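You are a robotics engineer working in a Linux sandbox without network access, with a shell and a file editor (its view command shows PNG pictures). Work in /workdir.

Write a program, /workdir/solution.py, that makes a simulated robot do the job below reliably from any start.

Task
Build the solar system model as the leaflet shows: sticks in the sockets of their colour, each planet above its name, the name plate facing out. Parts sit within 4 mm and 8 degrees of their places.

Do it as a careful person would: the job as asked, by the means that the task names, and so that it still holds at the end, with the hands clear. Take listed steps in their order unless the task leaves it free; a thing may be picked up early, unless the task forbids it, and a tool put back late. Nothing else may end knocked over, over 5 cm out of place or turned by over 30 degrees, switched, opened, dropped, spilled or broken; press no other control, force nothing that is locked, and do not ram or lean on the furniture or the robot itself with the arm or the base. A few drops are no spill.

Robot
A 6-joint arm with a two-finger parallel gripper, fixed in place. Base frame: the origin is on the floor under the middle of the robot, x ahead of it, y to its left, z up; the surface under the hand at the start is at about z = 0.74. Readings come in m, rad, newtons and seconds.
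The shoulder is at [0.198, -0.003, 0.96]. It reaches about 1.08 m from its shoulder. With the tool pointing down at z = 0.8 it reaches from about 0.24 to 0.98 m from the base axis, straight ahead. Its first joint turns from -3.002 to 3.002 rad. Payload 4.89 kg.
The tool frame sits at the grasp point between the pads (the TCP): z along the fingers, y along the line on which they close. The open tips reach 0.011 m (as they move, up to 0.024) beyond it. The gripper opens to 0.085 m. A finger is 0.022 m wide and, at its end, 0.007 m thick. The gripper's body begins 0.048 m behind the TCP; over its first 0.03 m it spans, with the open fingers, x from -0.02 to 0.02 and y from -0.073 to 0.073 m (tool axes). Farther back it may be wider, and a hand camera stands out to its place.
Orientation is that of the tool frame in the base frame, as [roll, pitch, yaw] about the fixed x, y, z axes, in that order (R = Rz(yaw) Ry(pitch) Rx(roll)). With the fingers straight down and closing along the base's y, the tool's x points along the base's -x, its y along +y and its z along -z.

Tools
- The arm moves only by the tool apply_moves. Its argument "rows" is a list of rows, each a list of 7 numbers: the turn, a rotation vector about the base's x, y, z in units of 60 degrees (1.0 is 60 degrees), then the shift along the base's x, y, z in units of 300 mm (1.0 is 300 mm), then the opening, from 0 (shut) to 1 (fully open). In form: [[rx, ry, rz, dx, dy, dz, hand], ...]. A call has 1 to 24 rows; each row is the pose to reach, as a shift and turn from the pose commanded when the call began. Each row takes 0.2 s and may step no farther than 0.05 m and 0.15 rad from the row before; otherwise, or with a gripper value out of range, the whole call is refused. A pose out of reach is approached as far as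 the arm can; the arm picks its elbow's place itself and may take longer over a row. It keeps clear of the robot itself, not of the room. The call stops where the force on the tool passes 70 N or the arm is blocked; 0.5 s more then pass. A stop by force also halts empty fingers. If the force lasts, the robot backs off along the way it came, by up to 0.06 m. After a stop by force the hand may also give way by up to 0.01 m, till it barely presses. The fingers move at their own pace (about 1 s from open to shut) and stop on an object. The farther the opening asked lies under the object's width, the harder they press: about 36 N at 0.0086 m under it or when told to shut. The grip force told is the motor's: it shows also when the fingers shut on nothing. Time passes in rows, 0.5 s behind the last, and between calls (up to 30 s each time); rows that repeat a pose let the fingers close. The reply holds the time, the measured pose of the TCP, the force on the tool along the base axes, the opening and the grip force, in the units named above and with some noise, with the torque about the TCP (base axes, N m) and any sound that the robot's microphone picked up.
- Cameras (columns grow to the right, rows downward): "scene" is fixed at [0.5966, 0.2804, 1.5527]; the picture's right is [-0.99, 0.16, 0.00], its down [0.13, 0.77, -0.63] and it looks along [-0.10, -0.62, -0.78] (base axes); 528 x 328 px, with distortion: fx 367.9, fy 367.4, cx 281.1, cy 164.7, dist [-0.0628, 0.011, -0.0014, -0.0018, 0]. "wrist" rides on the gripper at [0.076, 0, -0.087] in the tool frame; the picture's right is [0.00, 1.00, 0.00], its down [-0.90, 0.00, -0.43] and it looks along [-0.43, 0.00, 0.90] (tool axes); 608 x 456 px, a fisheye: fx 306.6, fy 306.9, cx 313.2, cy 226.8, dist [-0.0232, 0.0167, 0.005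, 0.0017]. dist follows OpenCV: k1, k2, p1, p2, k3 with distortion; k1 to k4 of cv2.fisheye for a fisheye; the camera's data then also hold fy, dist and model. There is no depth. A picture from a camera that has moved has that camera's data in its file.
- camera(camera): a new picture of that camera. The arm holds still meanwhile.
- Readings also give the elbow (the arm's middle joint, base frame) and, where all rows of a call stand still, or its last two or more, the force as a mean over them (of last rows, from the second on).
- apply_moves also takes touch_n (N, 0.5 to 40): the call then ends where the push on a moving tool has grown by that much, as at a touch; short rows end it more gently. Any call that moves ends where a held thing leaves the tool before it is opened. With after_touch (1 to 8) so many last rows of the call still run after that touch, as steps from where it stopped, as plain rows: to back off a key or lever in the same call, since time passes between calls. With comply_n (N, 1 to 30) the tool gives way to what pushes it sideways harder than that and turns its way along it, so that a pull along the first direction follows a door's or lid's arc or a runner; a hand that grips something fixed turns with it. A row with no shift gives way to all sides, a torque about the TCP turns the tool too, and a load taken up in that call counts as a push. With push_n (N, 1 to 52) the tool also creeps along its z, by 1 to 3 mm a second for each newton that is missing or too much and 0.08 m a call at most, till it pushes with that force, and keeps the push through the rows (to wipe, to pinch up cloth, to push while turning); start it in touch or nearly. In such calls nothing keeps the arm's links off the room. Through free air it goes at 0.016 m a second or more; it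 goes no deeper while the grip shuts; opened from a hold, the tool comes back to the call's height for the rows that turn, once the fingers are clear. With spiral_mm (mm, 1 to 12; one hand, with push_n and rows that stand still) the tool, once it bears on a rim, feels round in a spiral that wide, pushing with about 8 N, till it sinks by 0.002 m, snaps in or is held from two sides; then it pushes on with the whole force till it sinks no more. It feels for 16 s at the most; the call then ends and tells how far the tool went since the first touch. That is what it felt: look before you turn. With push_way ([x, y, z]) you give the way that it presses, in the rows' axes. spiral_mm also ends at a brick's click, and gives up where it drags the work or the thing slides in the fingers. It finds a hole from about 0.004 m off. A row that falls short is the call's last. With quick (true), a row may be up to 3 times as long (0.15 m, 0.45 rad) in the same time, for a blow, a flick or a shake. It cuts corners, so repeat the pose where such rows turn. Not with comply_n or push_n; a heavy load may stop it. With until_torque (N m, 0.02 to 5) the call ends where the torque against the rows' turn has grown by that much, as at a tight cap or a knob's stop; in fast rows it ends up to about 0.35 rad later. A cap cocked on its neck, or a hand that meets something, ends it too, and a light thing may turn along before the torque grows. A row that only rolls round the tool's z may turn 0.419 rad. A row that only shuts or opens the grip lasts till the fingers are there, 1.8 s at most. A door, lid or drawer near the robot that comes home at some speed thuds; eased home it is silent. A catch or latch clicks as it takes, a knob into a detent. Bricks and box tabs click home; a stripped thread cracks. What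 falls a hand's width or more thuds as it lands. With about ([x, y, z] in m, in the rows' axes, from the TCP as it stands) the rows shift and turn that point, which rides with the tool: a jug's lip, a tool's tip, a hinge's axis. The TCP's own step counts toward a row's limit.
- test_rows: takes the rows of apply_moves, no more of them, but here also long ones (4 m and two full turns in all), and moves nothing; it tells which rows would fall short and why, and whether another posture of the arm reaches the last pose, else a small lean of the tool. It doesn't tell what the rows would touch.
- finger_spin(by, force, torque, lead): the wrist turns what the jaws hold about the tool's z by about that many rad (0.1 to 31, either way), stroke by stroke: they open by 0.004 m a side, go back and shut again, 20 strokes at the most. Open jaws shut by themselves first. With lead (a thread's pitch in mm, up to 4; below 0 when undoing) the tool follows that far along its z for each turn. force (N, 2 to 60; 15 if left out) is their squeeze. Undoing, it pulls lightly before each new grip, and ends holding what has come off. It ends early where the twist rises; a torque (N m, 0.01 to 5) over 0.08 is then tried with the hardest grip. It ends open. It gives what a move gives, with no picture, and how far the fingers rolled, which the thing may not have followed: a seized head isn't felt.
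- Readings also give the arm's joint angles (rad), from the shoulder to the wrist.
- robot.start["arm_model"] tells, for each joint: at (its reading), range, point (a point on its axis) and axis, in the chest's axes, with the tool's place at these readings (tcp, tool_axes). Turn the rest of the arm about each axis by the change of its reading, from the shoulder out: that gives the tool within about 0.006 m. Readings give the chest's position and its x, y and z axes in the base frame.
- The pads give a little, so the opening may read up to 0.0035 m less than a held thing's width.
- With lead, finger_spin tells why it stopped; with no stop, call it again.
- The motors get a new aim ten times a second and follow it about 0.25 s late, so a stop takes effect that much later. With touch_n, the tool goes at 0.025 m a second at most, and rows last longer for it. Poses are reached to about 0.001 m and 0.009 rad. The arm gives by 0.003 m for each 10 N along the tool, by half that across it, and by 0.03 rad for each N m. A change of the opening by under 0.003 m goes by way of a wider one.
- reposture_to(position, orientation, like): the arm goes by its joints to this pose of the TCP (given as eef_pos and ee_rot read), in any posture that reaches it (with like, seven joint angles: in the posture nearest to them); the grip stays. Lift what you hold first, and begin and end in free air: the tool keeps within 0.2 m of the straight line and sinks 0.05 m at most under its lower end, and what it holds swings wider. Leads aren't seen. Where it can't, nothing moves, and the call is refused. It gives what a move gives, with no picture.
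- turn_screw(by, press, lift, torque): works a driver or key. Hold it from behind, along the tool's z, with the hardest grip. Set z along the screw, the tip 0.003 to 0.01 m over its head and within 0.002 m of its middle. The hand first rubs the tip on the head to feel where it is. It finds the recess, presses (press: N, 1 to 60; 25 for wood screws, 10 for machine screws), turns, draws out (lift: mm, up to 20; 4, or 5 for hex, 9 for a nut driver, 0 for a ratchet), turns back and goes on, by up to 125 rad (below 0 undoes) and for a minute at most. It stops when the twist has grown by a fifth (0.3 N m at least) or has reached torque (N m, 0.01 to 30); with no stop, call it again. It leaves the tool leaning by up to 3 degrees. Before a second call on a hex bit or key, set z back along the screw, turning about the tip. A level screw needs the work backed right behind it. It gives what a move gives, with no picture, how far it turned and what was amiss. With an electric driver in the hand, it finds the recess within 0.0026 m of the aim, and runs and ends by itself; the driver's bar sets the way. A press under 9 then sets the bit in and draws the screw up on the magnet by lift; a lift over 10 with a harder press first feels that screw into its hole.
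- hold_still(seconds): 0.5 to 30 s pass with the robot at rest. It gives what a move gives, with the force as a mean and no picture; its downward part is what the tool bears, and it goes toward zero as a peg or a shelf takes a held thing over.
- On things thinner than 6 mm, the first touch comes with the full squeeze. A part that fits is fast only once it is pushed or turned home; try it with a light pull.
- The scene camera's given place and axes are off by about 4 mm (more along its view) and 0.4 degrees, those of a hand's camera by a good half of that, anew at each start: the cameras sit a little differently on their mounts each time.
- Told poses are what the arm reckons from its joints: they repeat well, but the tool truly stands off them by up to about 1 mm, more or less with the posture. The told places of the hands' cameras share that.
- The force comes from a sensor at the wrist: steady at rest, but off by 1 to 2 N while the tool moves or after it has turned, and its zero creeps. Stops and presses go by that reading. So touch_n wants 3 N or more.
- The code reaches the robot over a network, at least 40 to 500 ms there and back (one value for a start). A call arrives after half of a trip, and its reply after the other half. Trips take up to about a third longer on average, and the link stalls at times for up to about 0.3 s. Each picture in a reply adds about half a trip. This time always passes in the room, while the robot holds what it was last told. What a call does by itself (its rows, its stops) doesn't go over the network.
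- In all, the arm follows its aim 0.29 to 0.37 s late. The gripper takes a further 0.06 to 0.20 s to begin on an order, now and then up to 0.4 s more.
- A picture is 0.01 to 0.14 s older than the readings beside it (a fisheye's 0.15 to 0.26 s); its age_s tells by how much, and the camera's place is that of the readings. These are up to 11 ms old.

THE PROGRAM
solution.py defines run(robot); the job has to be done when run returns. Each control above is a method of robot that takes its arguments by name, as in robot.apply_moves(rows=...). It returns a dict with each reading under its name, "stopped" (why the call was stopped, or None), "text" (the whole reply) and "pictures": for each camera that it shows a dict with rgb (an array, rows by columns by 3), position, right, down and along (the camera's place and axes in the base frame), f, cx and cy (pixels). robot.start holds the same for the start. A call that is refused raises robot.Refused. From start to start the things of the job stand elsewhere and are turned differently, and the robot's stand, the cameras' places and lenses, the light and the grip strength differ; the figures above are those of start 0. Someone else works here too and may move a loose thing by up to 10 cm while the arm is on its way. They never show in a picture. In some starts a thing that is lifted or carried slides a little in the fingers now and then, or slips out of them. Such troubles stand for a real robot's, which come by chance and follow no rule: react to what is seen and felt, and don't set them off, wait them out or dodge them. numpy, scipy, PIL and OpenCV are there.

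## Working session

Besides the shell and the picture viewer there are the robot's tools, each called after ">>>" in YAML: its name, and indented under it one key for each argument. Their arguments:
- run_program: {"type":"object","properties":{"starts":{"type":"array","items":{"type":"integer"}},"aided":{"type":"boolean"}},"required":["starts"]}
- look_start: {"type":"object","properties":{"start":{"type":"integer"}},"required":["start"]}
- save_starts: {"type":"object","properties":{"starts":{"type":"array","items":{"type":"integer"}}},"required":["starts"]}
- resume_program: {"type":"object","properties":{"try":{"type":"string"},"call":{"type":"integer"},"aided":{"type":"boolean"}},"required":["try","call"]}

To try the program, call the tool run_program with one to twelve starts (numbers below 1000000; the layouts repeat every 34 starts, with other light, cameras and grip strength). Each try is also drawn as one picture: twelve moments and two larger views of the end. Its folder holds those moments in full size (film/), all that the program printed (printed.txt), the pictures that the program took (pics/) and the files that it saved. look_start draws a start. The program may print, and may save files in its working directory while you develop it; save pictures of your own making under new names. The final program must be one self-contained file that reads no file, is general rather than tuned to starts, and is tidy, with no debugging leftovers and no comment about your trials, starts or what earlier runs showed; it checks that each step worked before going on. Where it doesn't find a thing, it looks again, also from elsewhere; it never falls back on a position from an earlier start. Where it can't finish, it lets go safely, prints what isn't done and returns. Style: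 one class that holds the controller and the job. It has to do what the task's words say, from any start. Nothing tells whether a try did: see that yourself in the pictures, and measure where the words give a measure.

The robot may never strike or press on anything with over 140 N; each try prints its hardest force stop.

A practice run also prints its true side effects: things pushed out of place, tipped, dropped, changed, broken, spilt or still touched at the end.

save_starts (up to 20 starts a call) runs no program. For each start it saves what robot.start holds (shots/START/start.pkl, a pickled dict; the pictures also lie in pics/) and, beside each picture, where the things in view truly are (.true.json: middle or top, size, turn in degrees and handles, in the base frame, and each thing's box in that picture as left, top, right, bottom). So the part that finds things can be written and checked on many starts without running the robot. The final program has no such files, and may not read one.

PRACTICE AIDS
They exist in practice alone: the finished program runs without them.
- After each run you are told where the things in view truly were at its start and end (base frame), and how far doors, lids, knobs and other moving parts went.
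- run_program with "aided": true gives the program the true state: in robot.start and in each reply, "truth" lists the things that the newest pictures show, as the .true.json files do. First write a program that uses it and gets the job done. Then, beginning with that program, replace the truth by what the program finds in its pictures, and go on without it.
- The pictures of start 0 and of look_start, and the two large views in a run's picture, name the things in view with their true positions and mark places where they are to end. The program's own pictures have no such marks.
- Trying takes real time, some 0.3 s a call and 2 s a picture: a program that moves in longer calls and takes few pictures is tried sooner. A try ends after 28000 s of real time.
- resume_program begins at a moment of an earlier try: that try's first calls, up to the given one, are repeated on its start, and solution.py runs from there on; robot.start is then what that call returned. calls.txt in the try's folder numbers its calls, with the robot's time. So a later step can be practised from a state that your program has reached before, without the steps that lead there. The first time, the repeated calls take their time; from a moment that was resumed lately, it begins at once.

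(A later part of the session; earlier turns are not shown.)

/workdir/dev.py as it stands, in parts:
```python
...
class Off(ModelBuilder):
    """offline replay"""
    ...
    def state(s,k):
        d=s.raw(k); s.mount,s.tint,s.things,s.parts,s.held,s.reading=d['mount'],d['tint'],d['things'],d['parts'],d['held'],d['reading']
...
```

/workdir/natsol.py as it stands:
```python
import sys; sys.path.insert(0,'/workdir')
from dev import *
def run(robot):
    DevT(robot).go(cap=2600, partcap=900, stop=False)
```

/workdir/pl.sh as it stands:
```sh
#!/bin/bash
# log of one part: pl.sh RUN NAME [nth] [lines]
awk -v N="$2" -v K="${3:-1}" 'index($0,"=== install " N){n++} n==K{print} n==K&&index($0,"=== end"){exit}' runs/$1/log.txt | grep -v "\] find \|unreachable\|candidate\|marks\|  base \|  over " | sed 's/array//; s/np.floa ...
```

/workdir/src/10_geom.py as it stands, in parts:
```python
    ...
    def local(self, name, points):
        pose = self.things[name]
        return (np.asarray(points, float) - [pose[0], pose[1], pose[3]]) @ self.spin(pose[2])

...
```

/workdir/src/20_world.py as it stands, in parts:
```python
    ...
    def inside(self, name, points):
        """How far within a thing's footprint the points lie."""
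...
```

>>> run_program:
  starts: [164,153]
  aided: false

```text
start 164: the program ran to its end; ended at 873 s after 620 calls; force stops 0; side effects: none; picture: runs/025_start164/film.png
truly, at the start (base frame, m): starry model base middle [0.558, -0.187, 0.759], turned -134.0 degrees; red stick middle [0.735, -0.009, 0.773], turned -135.0 degrees; grey planet middle [0.3, -0.281, 0.758], turned 149.0 degrees; yellow stick middle [0.809, -0.012, 0.783], turned -135.0 degrees; cream planet middle [0.283, -0.553, 0.753], turned 74.0 degrees; yellow stick middle [0.805, 0.062, 0.783], turned -135.0 degrees; blue planet middle [0.413, -0.219, 0.754], turned 118.0 degrees; red stick middle [0.738, -0.083, 0.773], turned -135.0 degrees; red planet middle [0.171, -0.362, 0.751], turned 87.0 degrees; green stick middle [0.844, 0.023, 0.793], turned -135.0 degrees; brown planet middle [0.3, -0.472, 0.771], turned 167.0 degrees; planet ring middle [0.277, -0.341, 0.758], turned -135.0 degrees; green stick middle [0.699, -0.044, 0.793], turned -135.0 degrees; yellow planet middle [0.498, -0.416, 0.766], turned -103.0 degrees; blue stick middle [0.77, 0.027, 0.803], turned -135.0 degrees; teal planet middle [0.53, -0.487, 0.757], turned 143.0 degrees
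truly, at the end (base frame, m): starry model base middle [0.558, -0.187, 0.759], turned -134.0 degrees; grey planet middle [0.537, -0.137, 0.806], turned -150.0 degrees; cream planet middle [0.536, -0.245, 0.829], turned 74.0 degrees; yellow stick middle [0.622, -0.159, 0.793], turned -134.0 degrees; blue planet middle [0.623, -0.159, 0.83], turned 126.0 degrees; red planet middle [0.484, -0.158, 0.807], turned 87.0 degrees; green stick middle [0.594, -0.27, 0.803], turned -135.0 degrees; brown planet middle [0.594, -0.271, 0.859], turned 167.0 degrees; planet ring middle [0.594, -0.095, 0.853], turned 165.0 degrees; green stick middle [0.594, -0.095, 0.803], turned -135.0 degrees; yellow planet middle [0.594, -0.095, 0.854], turned -95.0 degrees; blue stick middle [0.667, -0.23, 0.813], turned -135.0 degrees; teal planet middle [0.46, -0.231, 0.873], turned 144.0 degrees; blue stick middle [0.46, -0.231, 0.813], turned -135.0 degrees; purple planet middle [0.667, -0.229, 0.872], turned -148.0 degrees; white post middle [0.558, -0.187, 0.823], turned -134.0 degrees
The model is complete.

start 153: the program ran to its end; ended at 989 s after 565 calls; force stops 0; side effects: none; picture: runs/025_start153/film.png
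truly, at the start (base frame, m): starry model base middle [0.587, -0.316, 0.759], turned -130.0 degrees; red stick middle [0.714, -0.075, 0.773], turned -144.0 degrees; grey planet middle [0.27, -0.652, 0.75], turned -3.0 degrees; yellow stick middle [0.787, -0.091, 0.783], turned -144.0 degrees; cream planet middle [0.516, -0.594, 0.753], turned -19.0 degrees; yellow stick middle [0.795, -0.017, 0.783], turned -144.0 degrees; blue planet middle [0.394, -0.546, 0.762], turned -129.0 degrees; red stick middle [0.706, -0.149, 0.773], turned -144.0 degrees; red planet middle [0.24, -0.597, 0.751], turned -62.0 degrees; green stick middle [0.828, -0.062, 0.793], turned -144.0 degrees; brown planet middle [0.38, -0.438, 0.771], turned 87.0 degrees; planet ring middle [0.277, -0.412, 0.758], turned -135.0 degrees; green stick middle [0.674, -0.105, 0.793], turned -144.0 degrees; yellow planet middle [0.471, -0.532, 0.766], turned 176.0 degrees; blue stick middle [0.755, -0.046, 0.803], turned -144.0 degrees; teal planet middle [0.344, -0.359, 0.765], turned -131.0 degrees
truly, at the end (base frame, m): starry model base middle [0.587, -0.316, 0.759], turned -130.0 degrees; grey planet middle [0.563, -0.268, 0.806], turned 7.0 degrees; cream planet middle [0.568, -0.375, 0.829], turned -18.0 degrees; yellow stick middle [0.649, -0.284, 0.793], turned -145.0 degrees; blue planet middle [0.649, -0.284, 0.83], turned -129.0 degrees; red planet middle [0.511, -0.292, 0.807], turned -177.0 degrees; green stick middle [0.628, -0.397, 0.803], turned -146.0 degrees; brown planet middle [0.628, -0.398, 0.859], turned 88.0 degrees; planet ring middle [0.617, -0.222, 0.853], turned -135.0 degrees; green stick middle [0.618, -0.222, 0.803], turned -145.0 degrees; yellow planet middle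 [0.617, -0.222, 0.854], turned 178.0 degrees; blue stick middle [0.699, -0.352, 0.813], turned -148.0 degrees; teal planet middle [0.491, -0.365, 0.873], turned -131.0 degrees; blue stick middle [0.491, -0.366, 0.813], turned -143.0 degrees; purple planet middle [0.699, -0.352, 0.872], turned -79.0 degrees; white post middle [0.587, -0.316, 0.823], turned -144.0 degrees
The model is complete.
```

View /workdir/runs/025_start164/film.png

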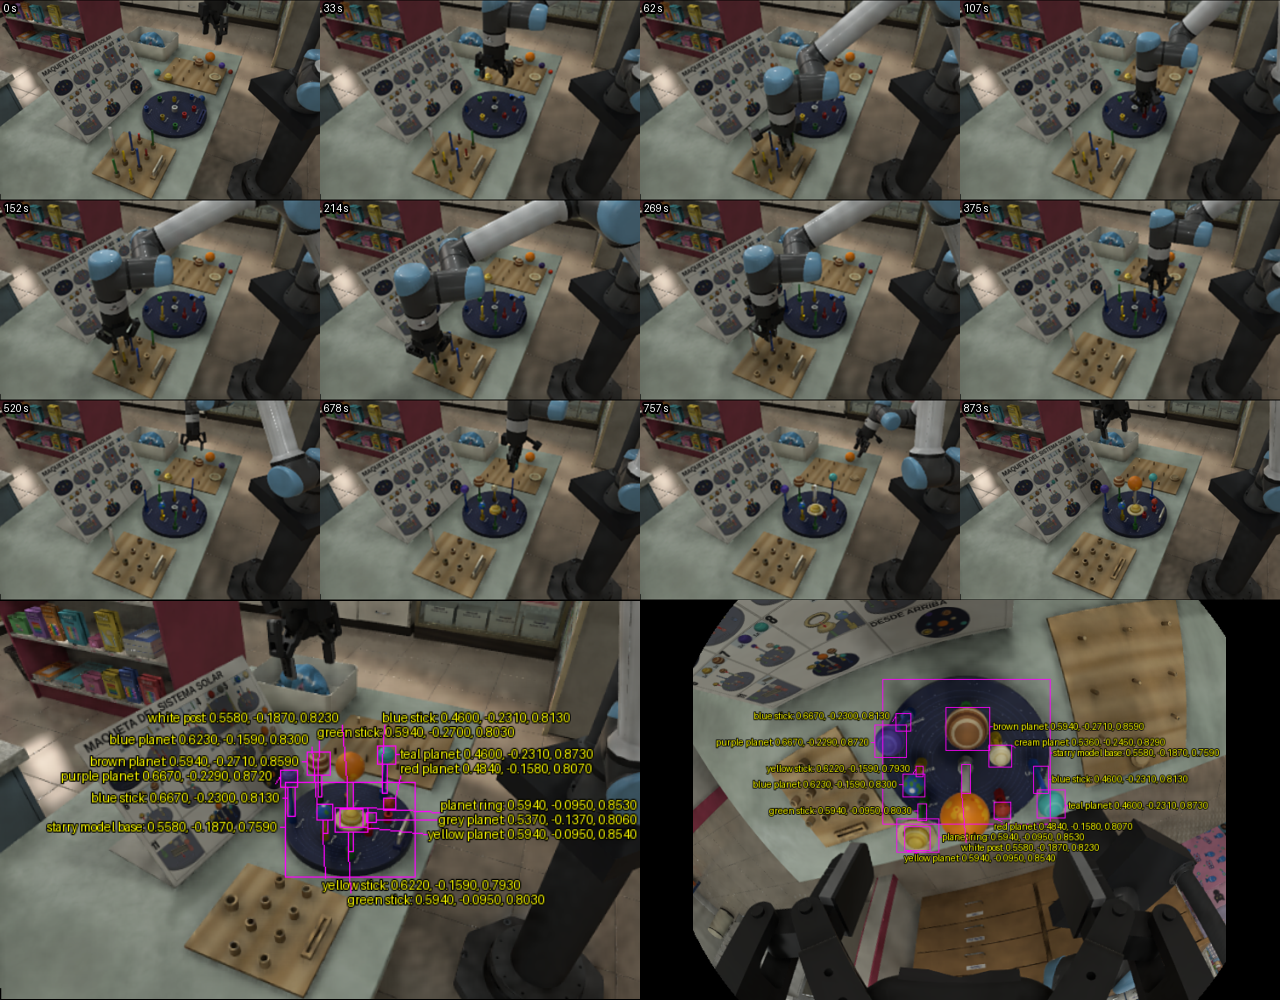

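```bash
cd /workdir && cp solution.py fallback_025.py && ls runs/025_start164/film runs/025_start153
```

```text
runs/025_start153:
calls.txt
film
film.png
pics
printed.txt
solution.py

runs/025_start164/film:
00_0s.png
01_33s.png
02_62s.png
03_107s.png
04_152s.png
05_214s.png
06_269s.png
07_375s.png
08_520s.png
09_678s.png
10_757s.png
11_873s.png
```

```bash
cd /workdir && cp natsol.py solution.py
```

```text
(no output)
```

>>> run_program:
  starts: [174,176,179,181,184,188]
  aided: false

```text
start 174: the program ran to its end; ended at 975 s after 584 calls; force stops 0; side effects: none; picture: runs/026_start174/film.png
truly, at the start (base frame, m): starry model base middle [0.527, -0.236, 0.759], turned -137.0 degrees; red stick middle [0.699, -0.062, 0.773], turned -129.0 degrees; grey planet middle [0.35, -0.489, 0.758], turned -66.0 degrees; yellow stick middle [0.773, -0.058, 0.783], turned -129.0 degrees; cream planet middle [0.443, -0.595, 0.753], turned 128.0 degrees; yellow stick middle [0.762, 0.015, 0.783], turned -129.0 degrees; blue planet middle [0.313, -0.543, 0.762], turned -155.0 degrees; red stick middle [0.71, -0.136, 0.773], turned -129.0 degrees; red planet middle [0.42, -0.336, 0.751], turned -34.0 degrees; green stick middle [0.805, -0.02, 0.793], turned -129.0 degrees; brown planet middle [0.25, -0.49, 0.771], turned -128.0 degrees; planet ring middle [0.242, -0.376, 0.758], turned -135.0 degrees; green stick middle [0.667, -0.101, 0.793], turned -129.0 degrees; yellow planet middle [0.477, -0.421, 0.759], turned 127.0 degrees; blue stick middle [0.731, -0.024, 0.803], turned -129.0 degrees; teal planet middle [0.194, -0.453, 0.765], turned 99.0 degrees
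truly, at the end (base frame, m): starry model base middle [0.527, -0.236, 0.759], turned -137.0 degrees; grey planet middle [0.509, -0.186, 0.806], turned -65.0 degrees; cream planet middle [0.501, -0.292, 0.829], turned 114.0 degrees; yellow stick middle [0.593, -0.212, 0.793], turned -129.0 degrees; blue planet middle [0.593, -0.212, 0.83], turned -152.0 degrees; red planet middle [0.455, -0.203, 0.807], turned -173.0 degrees; green stick middle [0.559, -0.32, 0.803], turned -130.0 degrees; brown planet middle [0.559, -0.319, 0.859], turned -128.0 degrees; planet ring middle [0.568, -0.147, 0.853], turned -60.0 degrees; green stick middle [0.569, -0.146, 0.803], turned -130.0 degrees; yellow planet middle [0.569, -0.146, 0.854], turned 81.0 degrees; blue stick middle [0.634, -0.285, 0.813], turned -130.0 degrees; teal planet middle [0.426, -0.273, 0.873], turned 98.0 degrees; blue stick middle [0.426, -0.273, 0.813], turned -144.0 degrees; purple planet middle [0.633, -0.285, 0.872], turned -38.0 degrees; white post middle [0.528, -0.236, 0.823], turned -129.0 degrees
The model is complete.

start 176: the program ran to its end; ended at 1029 s after 592 calls; force stops 0; side effects: none; picture: runs/026_start176/film.png
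truly, at the start (base frame, m): starry model base middle [0.605, -0.363, 0.759], turned -132.0 degrees; red stick middle [0.725, -0.152, 0.773], turned -135.0 degrees; grey planet middle [0.329, -0.728, 0.75], turned 49.0 degrees; yellow stick middle [0.799, -0.156, 0.783], turned -135.0 degrees; cream planet middle [0.409, -0.487, 0.761], turned -133.0 degrees; yellow stick middle [0.795, -0.081, 0.783], turned -135.0 degrees; blue planet middle [0.271, -0.704, 0.754], turned -42.0 degrees; red stick middle [0.728, -0.226, 0.773], turned -135.0 degrees; red planet middle [0.31, -0.574, 0.759], turned -149.0 degrees; green stick middle [0.834, -0.12, 0.793], turned -135.0 degrees; brown planet middle [0.34, -0.65, 0.771], turned -147.0 degrees; planet ring middle [0.277, -0.482, 0.758], turned -135.0 degrees; green stick middle [0.689, -0.188, 0.793], turned -135.0 degrees; yellow planet middle [0.364, -0.418, 0.766], turned 170.0 degrees; blue stick middle [0.76, -0.117, 0.803], turned -135.0 degrees; teal planet middle [0.359, -0.325, 0.757], turned -15.0 degrees
truly, at the end (base frame, m): starry model base middle [0.605, -0.363, 0.759], turned -132.0 degrees; grey planet middle [0.581, -0.314, 0.806], turned 48.0 degrees; yellow stick middle [0.585, -0.421, 0.793], turned -135.0 degrees; cream planet middle [0.585, -0.421, 0.829], turned -118.0 degrees; yellow stick middle [0.668, -0.332, 0.793], turned -135.0 degrees; blue planet middle [0.668, -0.332, 0.83], turned -42.0 degrees; red planet middle [0.529, -0.337, 0.807], turned -179.0 degrees; green stick middle [0.644, -0.444, 0.803], turned -135.0 degrees; brown planet middle [0.644, -0.445, 0.859], turned -138.0 degrees; planet ring middle [0.637, -0.269, 0.853], turned -119.0 degrees; green stick middle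 [0.638, -0.269, 0.803], turned -135.0 degrees; yellow planet middle [0.638, -0.269, 0.854], turned -165.0 degrees; blue stick middle [0.715, -0.401, 0.813], turned -135.0 degrees; teal planet middle [0.508, -0.41, 0.873], turned -15.0 degrees; blue stick middle [0.508, -0.41, 0.813], turned -151.0 degrees; purple planet middle [0.715, -0.401, 0.872], turned -3.0 degrees
The model is complete.

start 179: the program ran to its end; ended at 972 s after 642 calls; force stops 0; side effects: none; picture: runs/026_start179/film.png
truly, at the start (base frame, m): starry model base middle [0.62, -0.243, 0.759], turned -132.0 degrees; red stick middle [0.765, -0.049, 0.773], turned -138.0 degrees; grey planet middle [0.359, -0.611, 0.75], turned -137.0 degrees; yellow stick middle [0.839, -0.056, 0.783], turned -138.0 degrees; cream planet middle [0.454, -0.293, 0.753], turned 72.0 degrees; yellow stick middle [0.839, 0.018, 0.783], turned -138.0 degrees; blue planet middle [0.224, -0.366, 0.754], turned 106.0 degrees; red stick middle [0.765, -0.123, 0.773], turned -138.0 degrees; red planet middle [0.408, -0.404, 0.759], turned 167.0 degrees; green stick middle [0.876, -0.023, 0.793], turned -138.0 degrees; brown planet middle [0.294, -0.583, 0.763], turned 56.0 degrees; planet ring middle [0.313, -0.376, 0.758], turned -135.0 degrees; green stick middle [0.728, -0.083, 0.793], turned -138.0 degrees; yellow planet middle [0.244, -0.515, 0.758], turned -65.0 degrees; blue stick middle [0.802, -0.015, 0.803], turned -138.0 degrees; teal planet middle [0.376, -0.682, 0.757], turned -51.0 degrees
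truly, at the end (base frame, m): starry model base middle [0.62, -0.243, 0.759], turned -132.0 degrees; grey planet middle [0.597, -0.195, 0.806], turned -137.0 degrees; yellow stick middle [0.6, -0.301, 0.793], turned -138.0 degrees; cream planet middle [0.6, -0.302, 0.829], turned 72.0 degrees; yellow stick middle [0.683, -0.213, 0.793], turned -137.0 degrees; blue planet middle [0.684, -0.213, 0.83], turned 122.0 degrees; red planet middle [0.545, -0.217, 0.807], turned 168.0 degrees; green stick middle [0.66, -0.324, 0.803], turned -138.0 degrees; brown planet middle [0.662, -0.325, 0.859], turned 57.0 degrees; planet ring middle [0.653, -0.15, 0.853], turned -135.0 degrees; green stick middle [0.653, -0.15, 0.803], turned -137.0 degrees; yellow planet middle [0.653, -0.15, 0.854], turned -173.0 degrees; blue stick middle [0.731, -0.282, 0.813], turned -138.0 degrees; teal planet middle [0.523, -0.29, 0.873], turned -51.0 degrees; blue stick middle [0.523, -0.29, 0.813], turned -138.0 degrees; purple planet middle [0.731, -0.282, 0.872], turned -1.0 degrees
The model is complete.

start 181: the program ran to its end; ended at 1418 s after 995 calls; force stops 0; side effects: none; picture: runs/026_start181/film.png
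truly, at the start (base frame, m): starry model base middle [0.557, -0.394, 0.759], turned -134.0 degrees; red stick middle [0.71, -0.215, 0.773], turned -134.0 degrees; grey planet middle [0.485, -0.725, 0.75], turned 135.0 degrees; yellow stick middle [0.784, -0.218, 0.783], turned -134.0 degrees; cream planet middle [0.279, -0.633, 0.761], turned 78.0 degrees; yellow stick middle [0.78, -0.144, 0.783], turned -134.0 degrees; blue planet middle [0.439, -0.583, 0.762], turned -90.0 degrees; red stick middle [0.714, -0.289, 0.773], turned -134.0 degrees; red planet middle [0.29, -0.779, 0.751], turned -11.0 degrees; green stick middle [0.819, -0.182, 0.793], turned -134.0 degrees; brown planet middle [0.343, -0.732, 0.779], turned -135.0 degrees; planet ring middle [0.242, -0.518, 0.758], turned -135.0 degrees; green stick middle [0.675, -0.251, 0.793], turned -134.0 degrees; yellow planet middle [0.547, -0.706, 0.759], turned 55.0 degrees; blue stick middle [0.745, -0.179, 0.803], turned -134.0 degrees; teal planet middle [0.192, -0.713, 0.757], turned 157.0 degrees
truly, at the end (base frame, m): starry model base middle [0.557, -0.394, 0.759], turned -134.0 degrees; grey planet middle [0.536, -0.345, 0.806], turned 135.0 degrees; yellow stick middle [0.535, -0.451, 0.793], turned -134.0 degrees; cream planet middle [0.535, -0.451, 0.829], turned 93.0 degrees; yellow stick middle [0.621, -0.366, 0.793], turned -134.0 degrees; blue planet middle [0.621, -0.366, 0.83], turned -90.0 degrees; red planet middle [0.483, -0.365, 0.807], turned 3.0 degrees; green stick middle [0.594, -0.476, 0.803], turned -134.0 degrees; brown planet middle [0.595, -0.475, 0.859], turned -135.0 degrees; planet ring middle [0.242, -0.518, 0.758], turned -135.0 degrees; green stick middle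 [0.593, -0.302, 0.803], turned -134.0 degrees; yellow planet middle [0.547, -0.706, 0.759], turned 55.0 degrees; blue stick middle [0.667, -0.436, 0.813], turned -135.0 degrees; teal planet middle [0.458, -0.437, 0.873], turned 157.0 degrees; blue stick middle [0.458, -0.437, 0.813], turned -150.0 degrees; purple planet middle [0.667, -0.436, 0.872], turned -44.0 degrees
Not done: Saturn, ring

start 184: the program ran to its end; ended at 894 s after 527 calls; force stops 0; side effects: none; picture: runs/026_start184/film.png
truly, at the start (base frame, m): starry model base middle [0.413, -0.249, 0.759], turned -41.0 degrees; red stick middle [0.609, -0.105, 0.773], turned -130.0 degrees; grey planet middle [0.041, -0.569, 0.75], turned 73.0 degrees; yellow stick middle [0.683, -0.103, 0.783], turned -130.0 degrees; cream planet middle [0.306, -0.445, 0.761], turned -175.0 degrees; yellow stick middle [0.673, -0.029, 0.783], turned -130.0 degrees; blue planet middle [0.211, -0.477, 0.762], turned -33.0 degrees; red stick middle [0.618, -0.179, 0.773], turned -130.0 degrees; red planet middle [0.4, -0.55, 0.751], turned 41.0 degrees; green stick middle [0.715, -0.065, 0.793], turned -130.0 degrees; brown planet middle [0.133, -0.539, 0.771], turned -100.0 degrees; planet ring middle [0.136, -0.412, 0.758], turned -135.0 degrees; green stick middle [0.576, -0.143, 0.793], turned -130.0 degrees; yellow planet middle [0.172, -0.698, 0.758], turned -76.0 degrees; blue stick middle [0.641, -0.067, 0.803], turned -130.0 degrees; teal planet middle [0.104, -0.613, 0.757], turned -19.0 degrees
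truly, at the end (base frame, m): starry model base middle [0.413, -0.249, 0.759], turned -41.0 degrees; grey planet middle [0.365, -0.273, 0.806], turned 13.0 degrees; yellow stick middle [0.472, -0.269, 0.793], turned -130.0 degrees; cream planet middle [0.472, -0.269, 0.829], turned -176.0 degrees; blue planet middle [0.383, -0.186, 0.83], turned -33.0 degrees; red planet middle [0.387, -0.325, 0.807], turned 41.0 degrees; green stick middle [0.495, -0.208, 0.803], turned -129.0 degrees; brown planet middle [0.496, -0.206, 0.859], turned -100.0 degrees; planet ring middle [0.319, -0.218, 0.853], turned -135.0 degrees; green stick middle [0.319, -0.217, 0.803], turned -130.0 degrees; yellow planet middle [0.319, -0.218, 0.854], turned -83.0 degrees; blue stick middle [0.451, -0.139, 0.813], turned -130.0 degrees; teal planet middle [0.461, -0.346, 0.873], turned -19.0 degrees; blue stick middle [0.461, -0.346, 0.813], turned -146.0 degrees; purple planet middle [0.451, -0.139, 0.872], turned -68.0 degrees; white post middle [0.413, -0.249, 0.823], turned -131.0 degrees
The model is complete.

start 188: the program ran to its end; ended at 1673 s after 930 calls; force stops 0; side effects: none; picture: runs/026_start188/film.png
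truly, at the start (base frame, m): starry model base middle [0.58, -0.329, 0.759], turned 44.0 degrees; red stick middle [0.706, -0.123, 0.773], turned -133.0 degrees; grey planet middle [0.508, -0.576, 0.75], turned 29.0 degrees; yellow stick middle [0.78, -0.124, 0.783], turned -133.0 degrees; cream planet middle [0.282, -0.637, 0.761], turned 32.0 degrees; yellow stick middle [0.774, -0.05, 0.783], turned -133.0 degrees; blue planet middle [0.362, -0.405, 0.762], turned 125.0 degrees; red stick middle [0.712, -0.197, 0.773], turned -133.0 degrees; red planet middle [0.321, -0.321, 0.751], turned 107.0 degrees; green stick middle [0.814, -0.088, 0.793], turned -133.0 degrees; brown planet middle [0.315, -0.567, 0.771], turned -116.0 degrees; planet ring middle [0.242, -0.447, 0.758], turned -135.0 degrees; green stick middle [0.671, -0.159, 0.793], turned -133.0 degrees; yellow planet middle [0.451, -0.466, 0.76], turned 157.0 degrees; blue stick middle [0.74, -0.086, 0.803], turned -133.0 degrees; teal planet middle [0.25, -0.699, 0.757], turned -100.0 degrees
truly, at the end (base frame, m): starry model base middle [0.58, -0.329, 0.759], turned 44.0 degrees; grey planet middle [0.6, -0.379, 0.806], turned 28.0 degrees; yellow stick middle [0.605, -0.272, 0.793], turned -133.0 degrees; cream planet middle [0.605, -0.272, 0.829], turned 32.0 degrees; yellow stick middle [0.515, -0.355, 0.793], turned -134.0 degrees; blue planet middle [0.515, -0.355, 0.83], turned 124.0 degrees; red planet middle [0.653, -0.361, 0.807], turned 107.0 degrees; green stick middle [0.195, -0.022, 0.05], turned 74.0 degrees; brown planet middle [0.315, -0.567, 0.771], turned -116.0 degrees; planet ring middle [0.541, -0.418, 0.853], turned 150.0 degrees; green stick middle [0.541, -0.419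, 0.803], turned -133.0 degrees; yellow planet middle [0.541, -0.419, 0.854], turned 158.0 degrees; blue stick middle [0.473, -0.282, 0.813], turned -133.0 degrees; teal planet middle [0.681, -0.289, 0.873], turned -100.0 degrees; blue stick middle [0.681, -0.289, 0.813], turned -133.0 degrees; purple planet middle [0.474, -0.282, 0.872], turned 58.0 degrees
Not done: green stick of Jupiter, Jupiter
```

```bash
cd /workdir && ./sm.sh 026_start174 026_start176 026_start179 026_start181 026_start184 026_start188 && ./pl.sh 026_start181 Saturn 1 24 && ./pl.sh 026_start188 "green stick of Jupiter" 1 24
```

```text
026_start174 972 s
  Mars@306 146s ok grips3 down2 touch1 chk1 
  Saturn@592 73s ok grips2 down1 touch1 chk1 
026_start176 1026 s
  Jupiter@569 176s ok grips4 down3 touch1 chk1 
026_start179 970 s
  Venus@433 101s ok grips3 down2 touch1 chk1 
  Saturn@534 117s ok grips2 down1 touch1 chk1 look look
  name plate@870 83s ok grips1 down0 touch6 chk1 
026_start181 1415 s
  Mars@287 89s ok grips2 down0 touch1 chk1 
  Saturn@482 207s FAIL grips0 down0 touch0 chk0 look look look look
  Saturn@938 203s FAIL grips0 down0 touch0 chk0 look look look look
  Saturn@1176 204s FAIL grips0 down0 touch0 chk0 look look look look
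026_start184 891 s

026_start188 1670 s
  green stick of Jupiter@218 259s FAIL grips1 down0 touch0 chk0 R:stopped in row 16: the held thing left  lost R:heard: thud, thud'] look look look look look
  Earth@665 56s ok grips2 down0 touch1 chk1 
  Saturn@758 71s ok grips2 down1 touch1 chk1 
  green stick of Jupiter@1100 225s FAIL grips0 down0 touch0 chk0 look look look look look
  green stick of Jupiter@1382 234s FAIL grips0 down0 touch0 chk0 look look look look look
[482s v67] === install Saturn
[490s v68] refit Saturn 1 [ 0.5475 -0.7054 0.7584] [-0.5579 0.6927 -0.4572] True 0.8056 0.5929
[494s v69] refit Saturn 2 [ 0.5473 -0.7054 0.7582] [-0.5766 0.676 -0.4589] True 0.9014 0.5552
[498s v70] refit Saturn 1 [ 0.5473 -0.7056 0.7585] [-0.5424 0.6687 -0.5085] True 0.8205 0.5426
[501s v71] refit Saturn 2 [ 0.5473 -0.7056 0.7582] [-0.5767 0.676 -0.4588] True 0.8493 0.5192
[540s v80] refit Saturn 1 [ 0.5474 -0.7056 0.7585] [-0.5575 0.689 -0.4632] True 0.7632 0.5405
[543s v81] refit Saturn 2 [ 0.547 -0.7056 0.7579] [-0.58 0.6738 -0.4578] True 0.7945 0.5245
[547s v82] refit Saturn 1 [ 0.5472 -0.7054 0.7586] [-0.57 0.6764 -0.4664] True 0.8684 0.5482
[550s v83] refit Saturn 2 [ 0.5472 -0.7054 0.7585] [-0.5767 0.6759 -0.4588] True 0.8630 0.5242
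[588s v92] refit Saturn 1 [ 0.5476 -0.7055 0.7584] [-0.57 0.6764 -0.4664] True 0.8421 0.5678
[591s v93] refit Saturn 2 [ 0.5472 -0.7057 0.7579] [-0.5424 0.6687 -0.5085] True 0.8873 0.5338
[595s v94] refit Saturn 1 [ 0.5471 -0.7055 0.7585] [-0.5424 0.6687 -0.5085] True 0.8718 0.5611
[599s v95] refit Saturn 2 [ 0.5469 -0.7054 0.758 ] [-0.5424 0.6687 -0.5085] True 0.8194 0.5530
[637s v104] refit Saturn 1 [ 0.5473 -0.7056 0.7583] [-0.57 0.6764 -0.4664] True 0.7632 0.5544
[640s v105] refit Saturn 2 [ 0.5471 -0.7056 0.7579] [-0.5601 0.6665 -0.4921] True 0.8219 0.5197
[644s v106] refit Saturn 1 [ 0.5474 -0.7057 0.7586] [-0.5735 0.6785 -0.459 ] True 0.8205 0.5397
[648s v107] refit Saturn 2 [ 0.5467 -0.7058 0.7576] [-0.5843 0.6687 -0.4598] True 0.7945 0.4961
[686s v116] refit Saturn 1 [ 0.5471 -0.7055 0.7584] [-0.57 0.6764 -0.4664] True 0.7949 0.5731
[689s v117] refit Saturn 2 [ 0.5468 -0.7055 0.7577] [-0.57 0.6764 -0.4664] True 0.7838 0.5240
[689s v117] === end Saturn False real 982
[218s v28] === install green stick of Jupiter
[224s v28] grip green stick of Jupiter [ 0.8129 -0.0881 0.8289] (([0., 0., 0.]), (1.5707963267948966)) room 0.0117 gap 0.0200 direct True [ 0. 0. -1.]
[224s v29] hover [ 0.8138 -0.0882 0.7925] [ 0.0009 -0.0001 -0. ] [-0.0007 -0.0005 1. ] 0.9091 0.5126
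[228s v29] at grip [-0.0005 0.0001 0.0002] [0.3, 0.3, 0.2]
[230s v29] shut 0.0080 [0.7, 0.1, 2.2]
[235s v29] reply ['stopped in row 16: the held thing left the tool; the commanded pose is now the measured one']
[235s v29] lost green stick of Jupiter [ 0.5629 -0.2364 0.9234]
[237s v29] reply ['heard: thud, thud']
[477s v69] === end green stick of Jupiter False real 819
```

```bash
cd /workdir && cat > t38.py <<'E'
# every loss: where, how high, where found
from dev import *
import re
for run in sorted(os.listdir('runs')):
    f=f'runs/{run}/log.txt'
    if run<'018' or not os.path.exists(f): continue
    L=open(f).read().split('\n')
    for i,l in enumerate(L):
        m=re.match(r'\[(\d+)s v(\d+)\] lost (.*?) \[(.*?)\]',l)
        if not m: continue
        name,pos=m.group(3),np.array(m.group(4).split(),float); forced='DROP' in L[i-1]+L[i-2]
        o=Off(run); o.state(int(m.group(2))+1); p=[p for p in o.parts if p.name==name][0]
        g=[re.match(r'\[(\d+)s v\d+\] grip '+name+r' \[(.*?)\]',x) for x in L[:i]]; g=[x for x in g if x][-1]; gp=np.array(g.group(2).split(),float)
        n=next((x for x in (re.match(r'\[(\d+)s v\d+\] grip '+name+r' \[(.*?)\]',x) for x in L[i:]) if x),None)
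        q=np.array(n.group(2).split(),float) if n else None
        t=o.local('table',pos)
        print(run,'F' if forced else 'N',name[:22].ljust(22),'z %.3f'%pos[2],'from grip %.2f'%np.linalg.norm((pos-gp)[:2]),'in base %.2f'%o.inside('base',pos),'edge %.2f'%(t[1]+0.4),'moved',(o.local('table',q)-t)[:2].round(2) if n else 'GONE')
E
python3 t38.py; grep -c unreachable runs/026_start181/log.txt; grep unreachable runs/026_start181/log.txt | head -5
```

```text
018_start1 N red stick of Mars      z 0.879 from grip 0.26 in base 0.06 edge 0.16 moved GONE
018_start1 N green stick of Jupiter z 0.969 from grip 0.24 in base 0.02 edge 0.29 moved [-0.06 -0.01]
018_start3 N Jupiter                z 0.834 from grip 0.06 in base -0.18 edge 0.43 moved [0.08 0.01]
018_start3 N Neptune                z 0.934 from grip 0.04 in base -0.16 edge 0.34 moved [0.03 0.1 ]
019_start41 F red stick of Mars      z 0.927 from grip 0.24 in base 0.07 edge 0.15 moved [-0.08  0.01]
019_start41 F yellow stick of Earth  z 0.962 from grip 0.29 in base 0.06 edge 0.24 moved [-0.05 -0.03]
019_start41 F green stick of Saturn  z 0.908 from grip 0.02 in base -0.04 edge 0.19 moved [-0.02  0.  ]
019_start41 F blue stick of Neptune  z 0.932 from grip 0.22 in base 0.00 edge 0.29 moved [-0.05 -0.01]
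019_start41 F blue stick of Uranus   z 0.933 from grip 0.27 in base 0.11 edge 0.20 moved [-0.04 -0.  ]
019_start46 F red stick of Mars      z 0.929 from grip 0.29 in base 0.05 edge 0.16 moved [-0.09  0.  ]
019_start46 F yellow stick of Earth  z 0.944 from grip 0.30 in base 0.07 edge 0.25 moved [-0.03 -0.02]
019_start46 F green stick of Saturn  z 0.907 from grip 0.07 in base -0.01 edge 0.18 moved [-0.07 -0.01]
019_start46 N green stick of Jupiter z 0.968 from grip 0.30 in base 0.04 edge 0.29 moved GONE
019_start46 F blue stick of Neptune  z 0.992 from grip 0.26 in base 0.02 edge 0.30 moved [-0.11  0.07]
019_start46 F blue stick of Uranus   z 0.974 from grip 0.36 in base 0.03 edge 0.19 moved [-0.08  0.03]
020_start47 F Mercury                z 0.927 from grip 0.47 in base 0.08 edge 0.17 moved [0.05 0.05]
020_start47 F Venus                  z 0.889 from grip 0.28 in base 0.03 edge 0.23 moved [ 0.11 -0.01]
020_start47 F Jupiter                z 0.926 from grip 0.17 in base -0.03 edge 0.33 moved [0.08 0.1 ]
020_start47 F Uranus                 z 0.938 from grip 0.07 in base -0.02 edge 0.23 moved [0.05 0.05]
020_start47 F ring                   z 0.930 from grip 0.37 in base 0.05 edge 0.18 moved GONE
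020_start47 F white stick of Sun     z 0.997 from grip 0.29 in base 0.13 edge 0.22 moved GONE
021_start12 F Mercury                z 0.929 from grip 0.34 in base 0.08 edge 0.17 moved [0.1  0.01]
021_start12 F Venus                  z 0.888 from grip 0.38 in base 0.03 edge 0.24 moved [0.06 0.01]
021_start12 F Jupiter                z 0.926 from grip 0.07 in base -0.01 edge 0.30 moved [ 0.03 -0.  ]
021_start12 F Uranus                 z 0.934 from grip 0.09 in base -0.03 edge 0.21 moved [0.08 0.07]
021_start12 F ring                   z 0.929 from grip 0.33 in base 0.07 edge 0.16 moved [ 0.13 -0.04]
021_start12 F white stick of Sun     z 0.997 from grip 0.19 in base 0.04 edge 0.24 moved [-0.08 -0.  ]
021_start12 F Sun                    z 0.971 from grip 0.32 in base 0.13 edge 0.22 moved [0.32 0.24]
021_start12 F name plate             z 0.875 from grip 0.28 in base 0.02 edge 0.11 moved GONE
021_start50 F Mercury                z 0.820 from grip 0.14 in base -0.36 edge 0.11 moved [-0.12  0.  ]
021_start50 F Venus                  z 0.892 from grip 0.15 in base 0.05 edge 0.26 moved [0.07 0.05]
021_start50 F Jupiter                z 0.926 from grip 0.28 in base -0.01 edge 0.30 moved [ 0.08 -0.01]
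021_start50 F Uranus                 z 0.939 from grip 0.07 in base -0.04 edge 0.16 moved [ 0.11 -0.04]
021_start50 F ring                   z 0.931 from grip 0.37 in base 0.07 edge 0.18 moved [ 0.07 -0.03]
021_start50 F white stick of Sun     z 0.997 from grip 0.27 in base 0.13 edge 0.23 moved [-0.08  0.01]
021_start50 F Sun                    z 0.973 from grip 0.30 in base 0.11 edge 0.24 moved [0.14 0.03]
021_start50 F name plate             z 0.876 from grip 0.26 in base 0.02 edge 0.12 moved [-0.17 -0.03]
022_start44 F name plate             z 0.836 from grip 0.29 in base 0.02 edge 0.10 moved [-0.12  0.02]
022_start44 F name plate             z 0.837 from grip 0.33 in base -0.31 edge 0.13 moved [0.07 0.  ]
022_start44 F name plate             z 0.785 from grip 0.05 in base -0.33 edge 0.13 moved [0.05 0.02]
022_start58 N yellow stick of Earth  z 0.960 from grip 0.20 in base -0.03 edge 0.19 moved [-0.   -0.04]
022_start58 N yellow stick of Venus  z 0.901 from grip 0.37 in base 0.07 edge 0.17 moved [0.05 0.01]
022_start58 N Earth                  z 0.792 from grip 0.00 in base -0.35 edge 0.20 moved [-0.   -0.02]
022_start58 F name plate             z 0.856 from grip 0.30 in base 0.02 edge 0.03 moved [-0.13 -0.03]
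022_start58 F name plate             z 0.808 from grip 0.32 in base -0.32 edge 0.08 moved [ 0.04 -0.  ]
022_start58 F name plate             z 0.814 from grip 0.01 in base -0.28 edge 0.09 moved [-0.   -0.01]
023_start107 N Jupiter                z 0.928 from grip 0.13 in base -0.28 edge 0.14 moved [ 0.08 -0.02]
023_start107 N Jupiter                z 0.928 from grip 0.07 in base -0.30 edge 0.13 moved GONE
023_start107 N Neptune                z 0.935 from grip 0.03 in base -0.30 edge 0.18 moved [ 0.04 -0.05]
023_start110 N Jupiter                z 0.928 from grip 0.02 in base -0.14 edge 0.19 moved [ 0.02 -0.01]
023_start110 N Neptune                z 0.940 from grip 0.15 in base 0.01 edge 0.18 moved [-0.07 -0.11]
023_start110 N name plate             z 0.819 from grip 0.00 in base -0.15 edge 0.15 moved [0. 0.]
023_start117 N blue stick of Uranus   z 0.963 from grip 0.34 in base 0.03 edge 0.20 moved [0.02 0.04]
023_start117 N white stick of Sun     z 0.998 from grip 0.22 in base 0.09 edge 0.24 moved [-0.13  0.  ]
023_start117 N name plate             z 0.819 from grip 0.00 in base -0.17 edge 0.11 moved [0. 0.]
023_start117 N name plate             z 0.819 from grip 0.00 in base -0.17 edge 0.12 moved [-0. -0.]
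023_start117 N name plate             z 0.876 from grip 0.20 in base -0.00 edge 0.12 moved [-0.09 -0.  ]
024_start117 N name plate             z 0.820 from grip 0.00 in base -0.17 edge 0.12 moved [ 0. -0.]
024_start122 N blue stick of Neptune  z 0.950 from grip 0.30 in base 0.02 edge 0.28 moved [-0.09  0.04]
024_start122 N Sun                    z 0.864 from grip 0.14 in base -0.05 edge 0.25 moved [-0.03  0.01]
024_start122 N Sun                    z 0.888 from grip 0.00 in base -0.21 edge 0.42 moved [-0.02 -0.01]
026_start188 N green stick of Jupiter z 0.923 from grip 0.29 in base 0.04 edge 0.16 moved GONE
0
```

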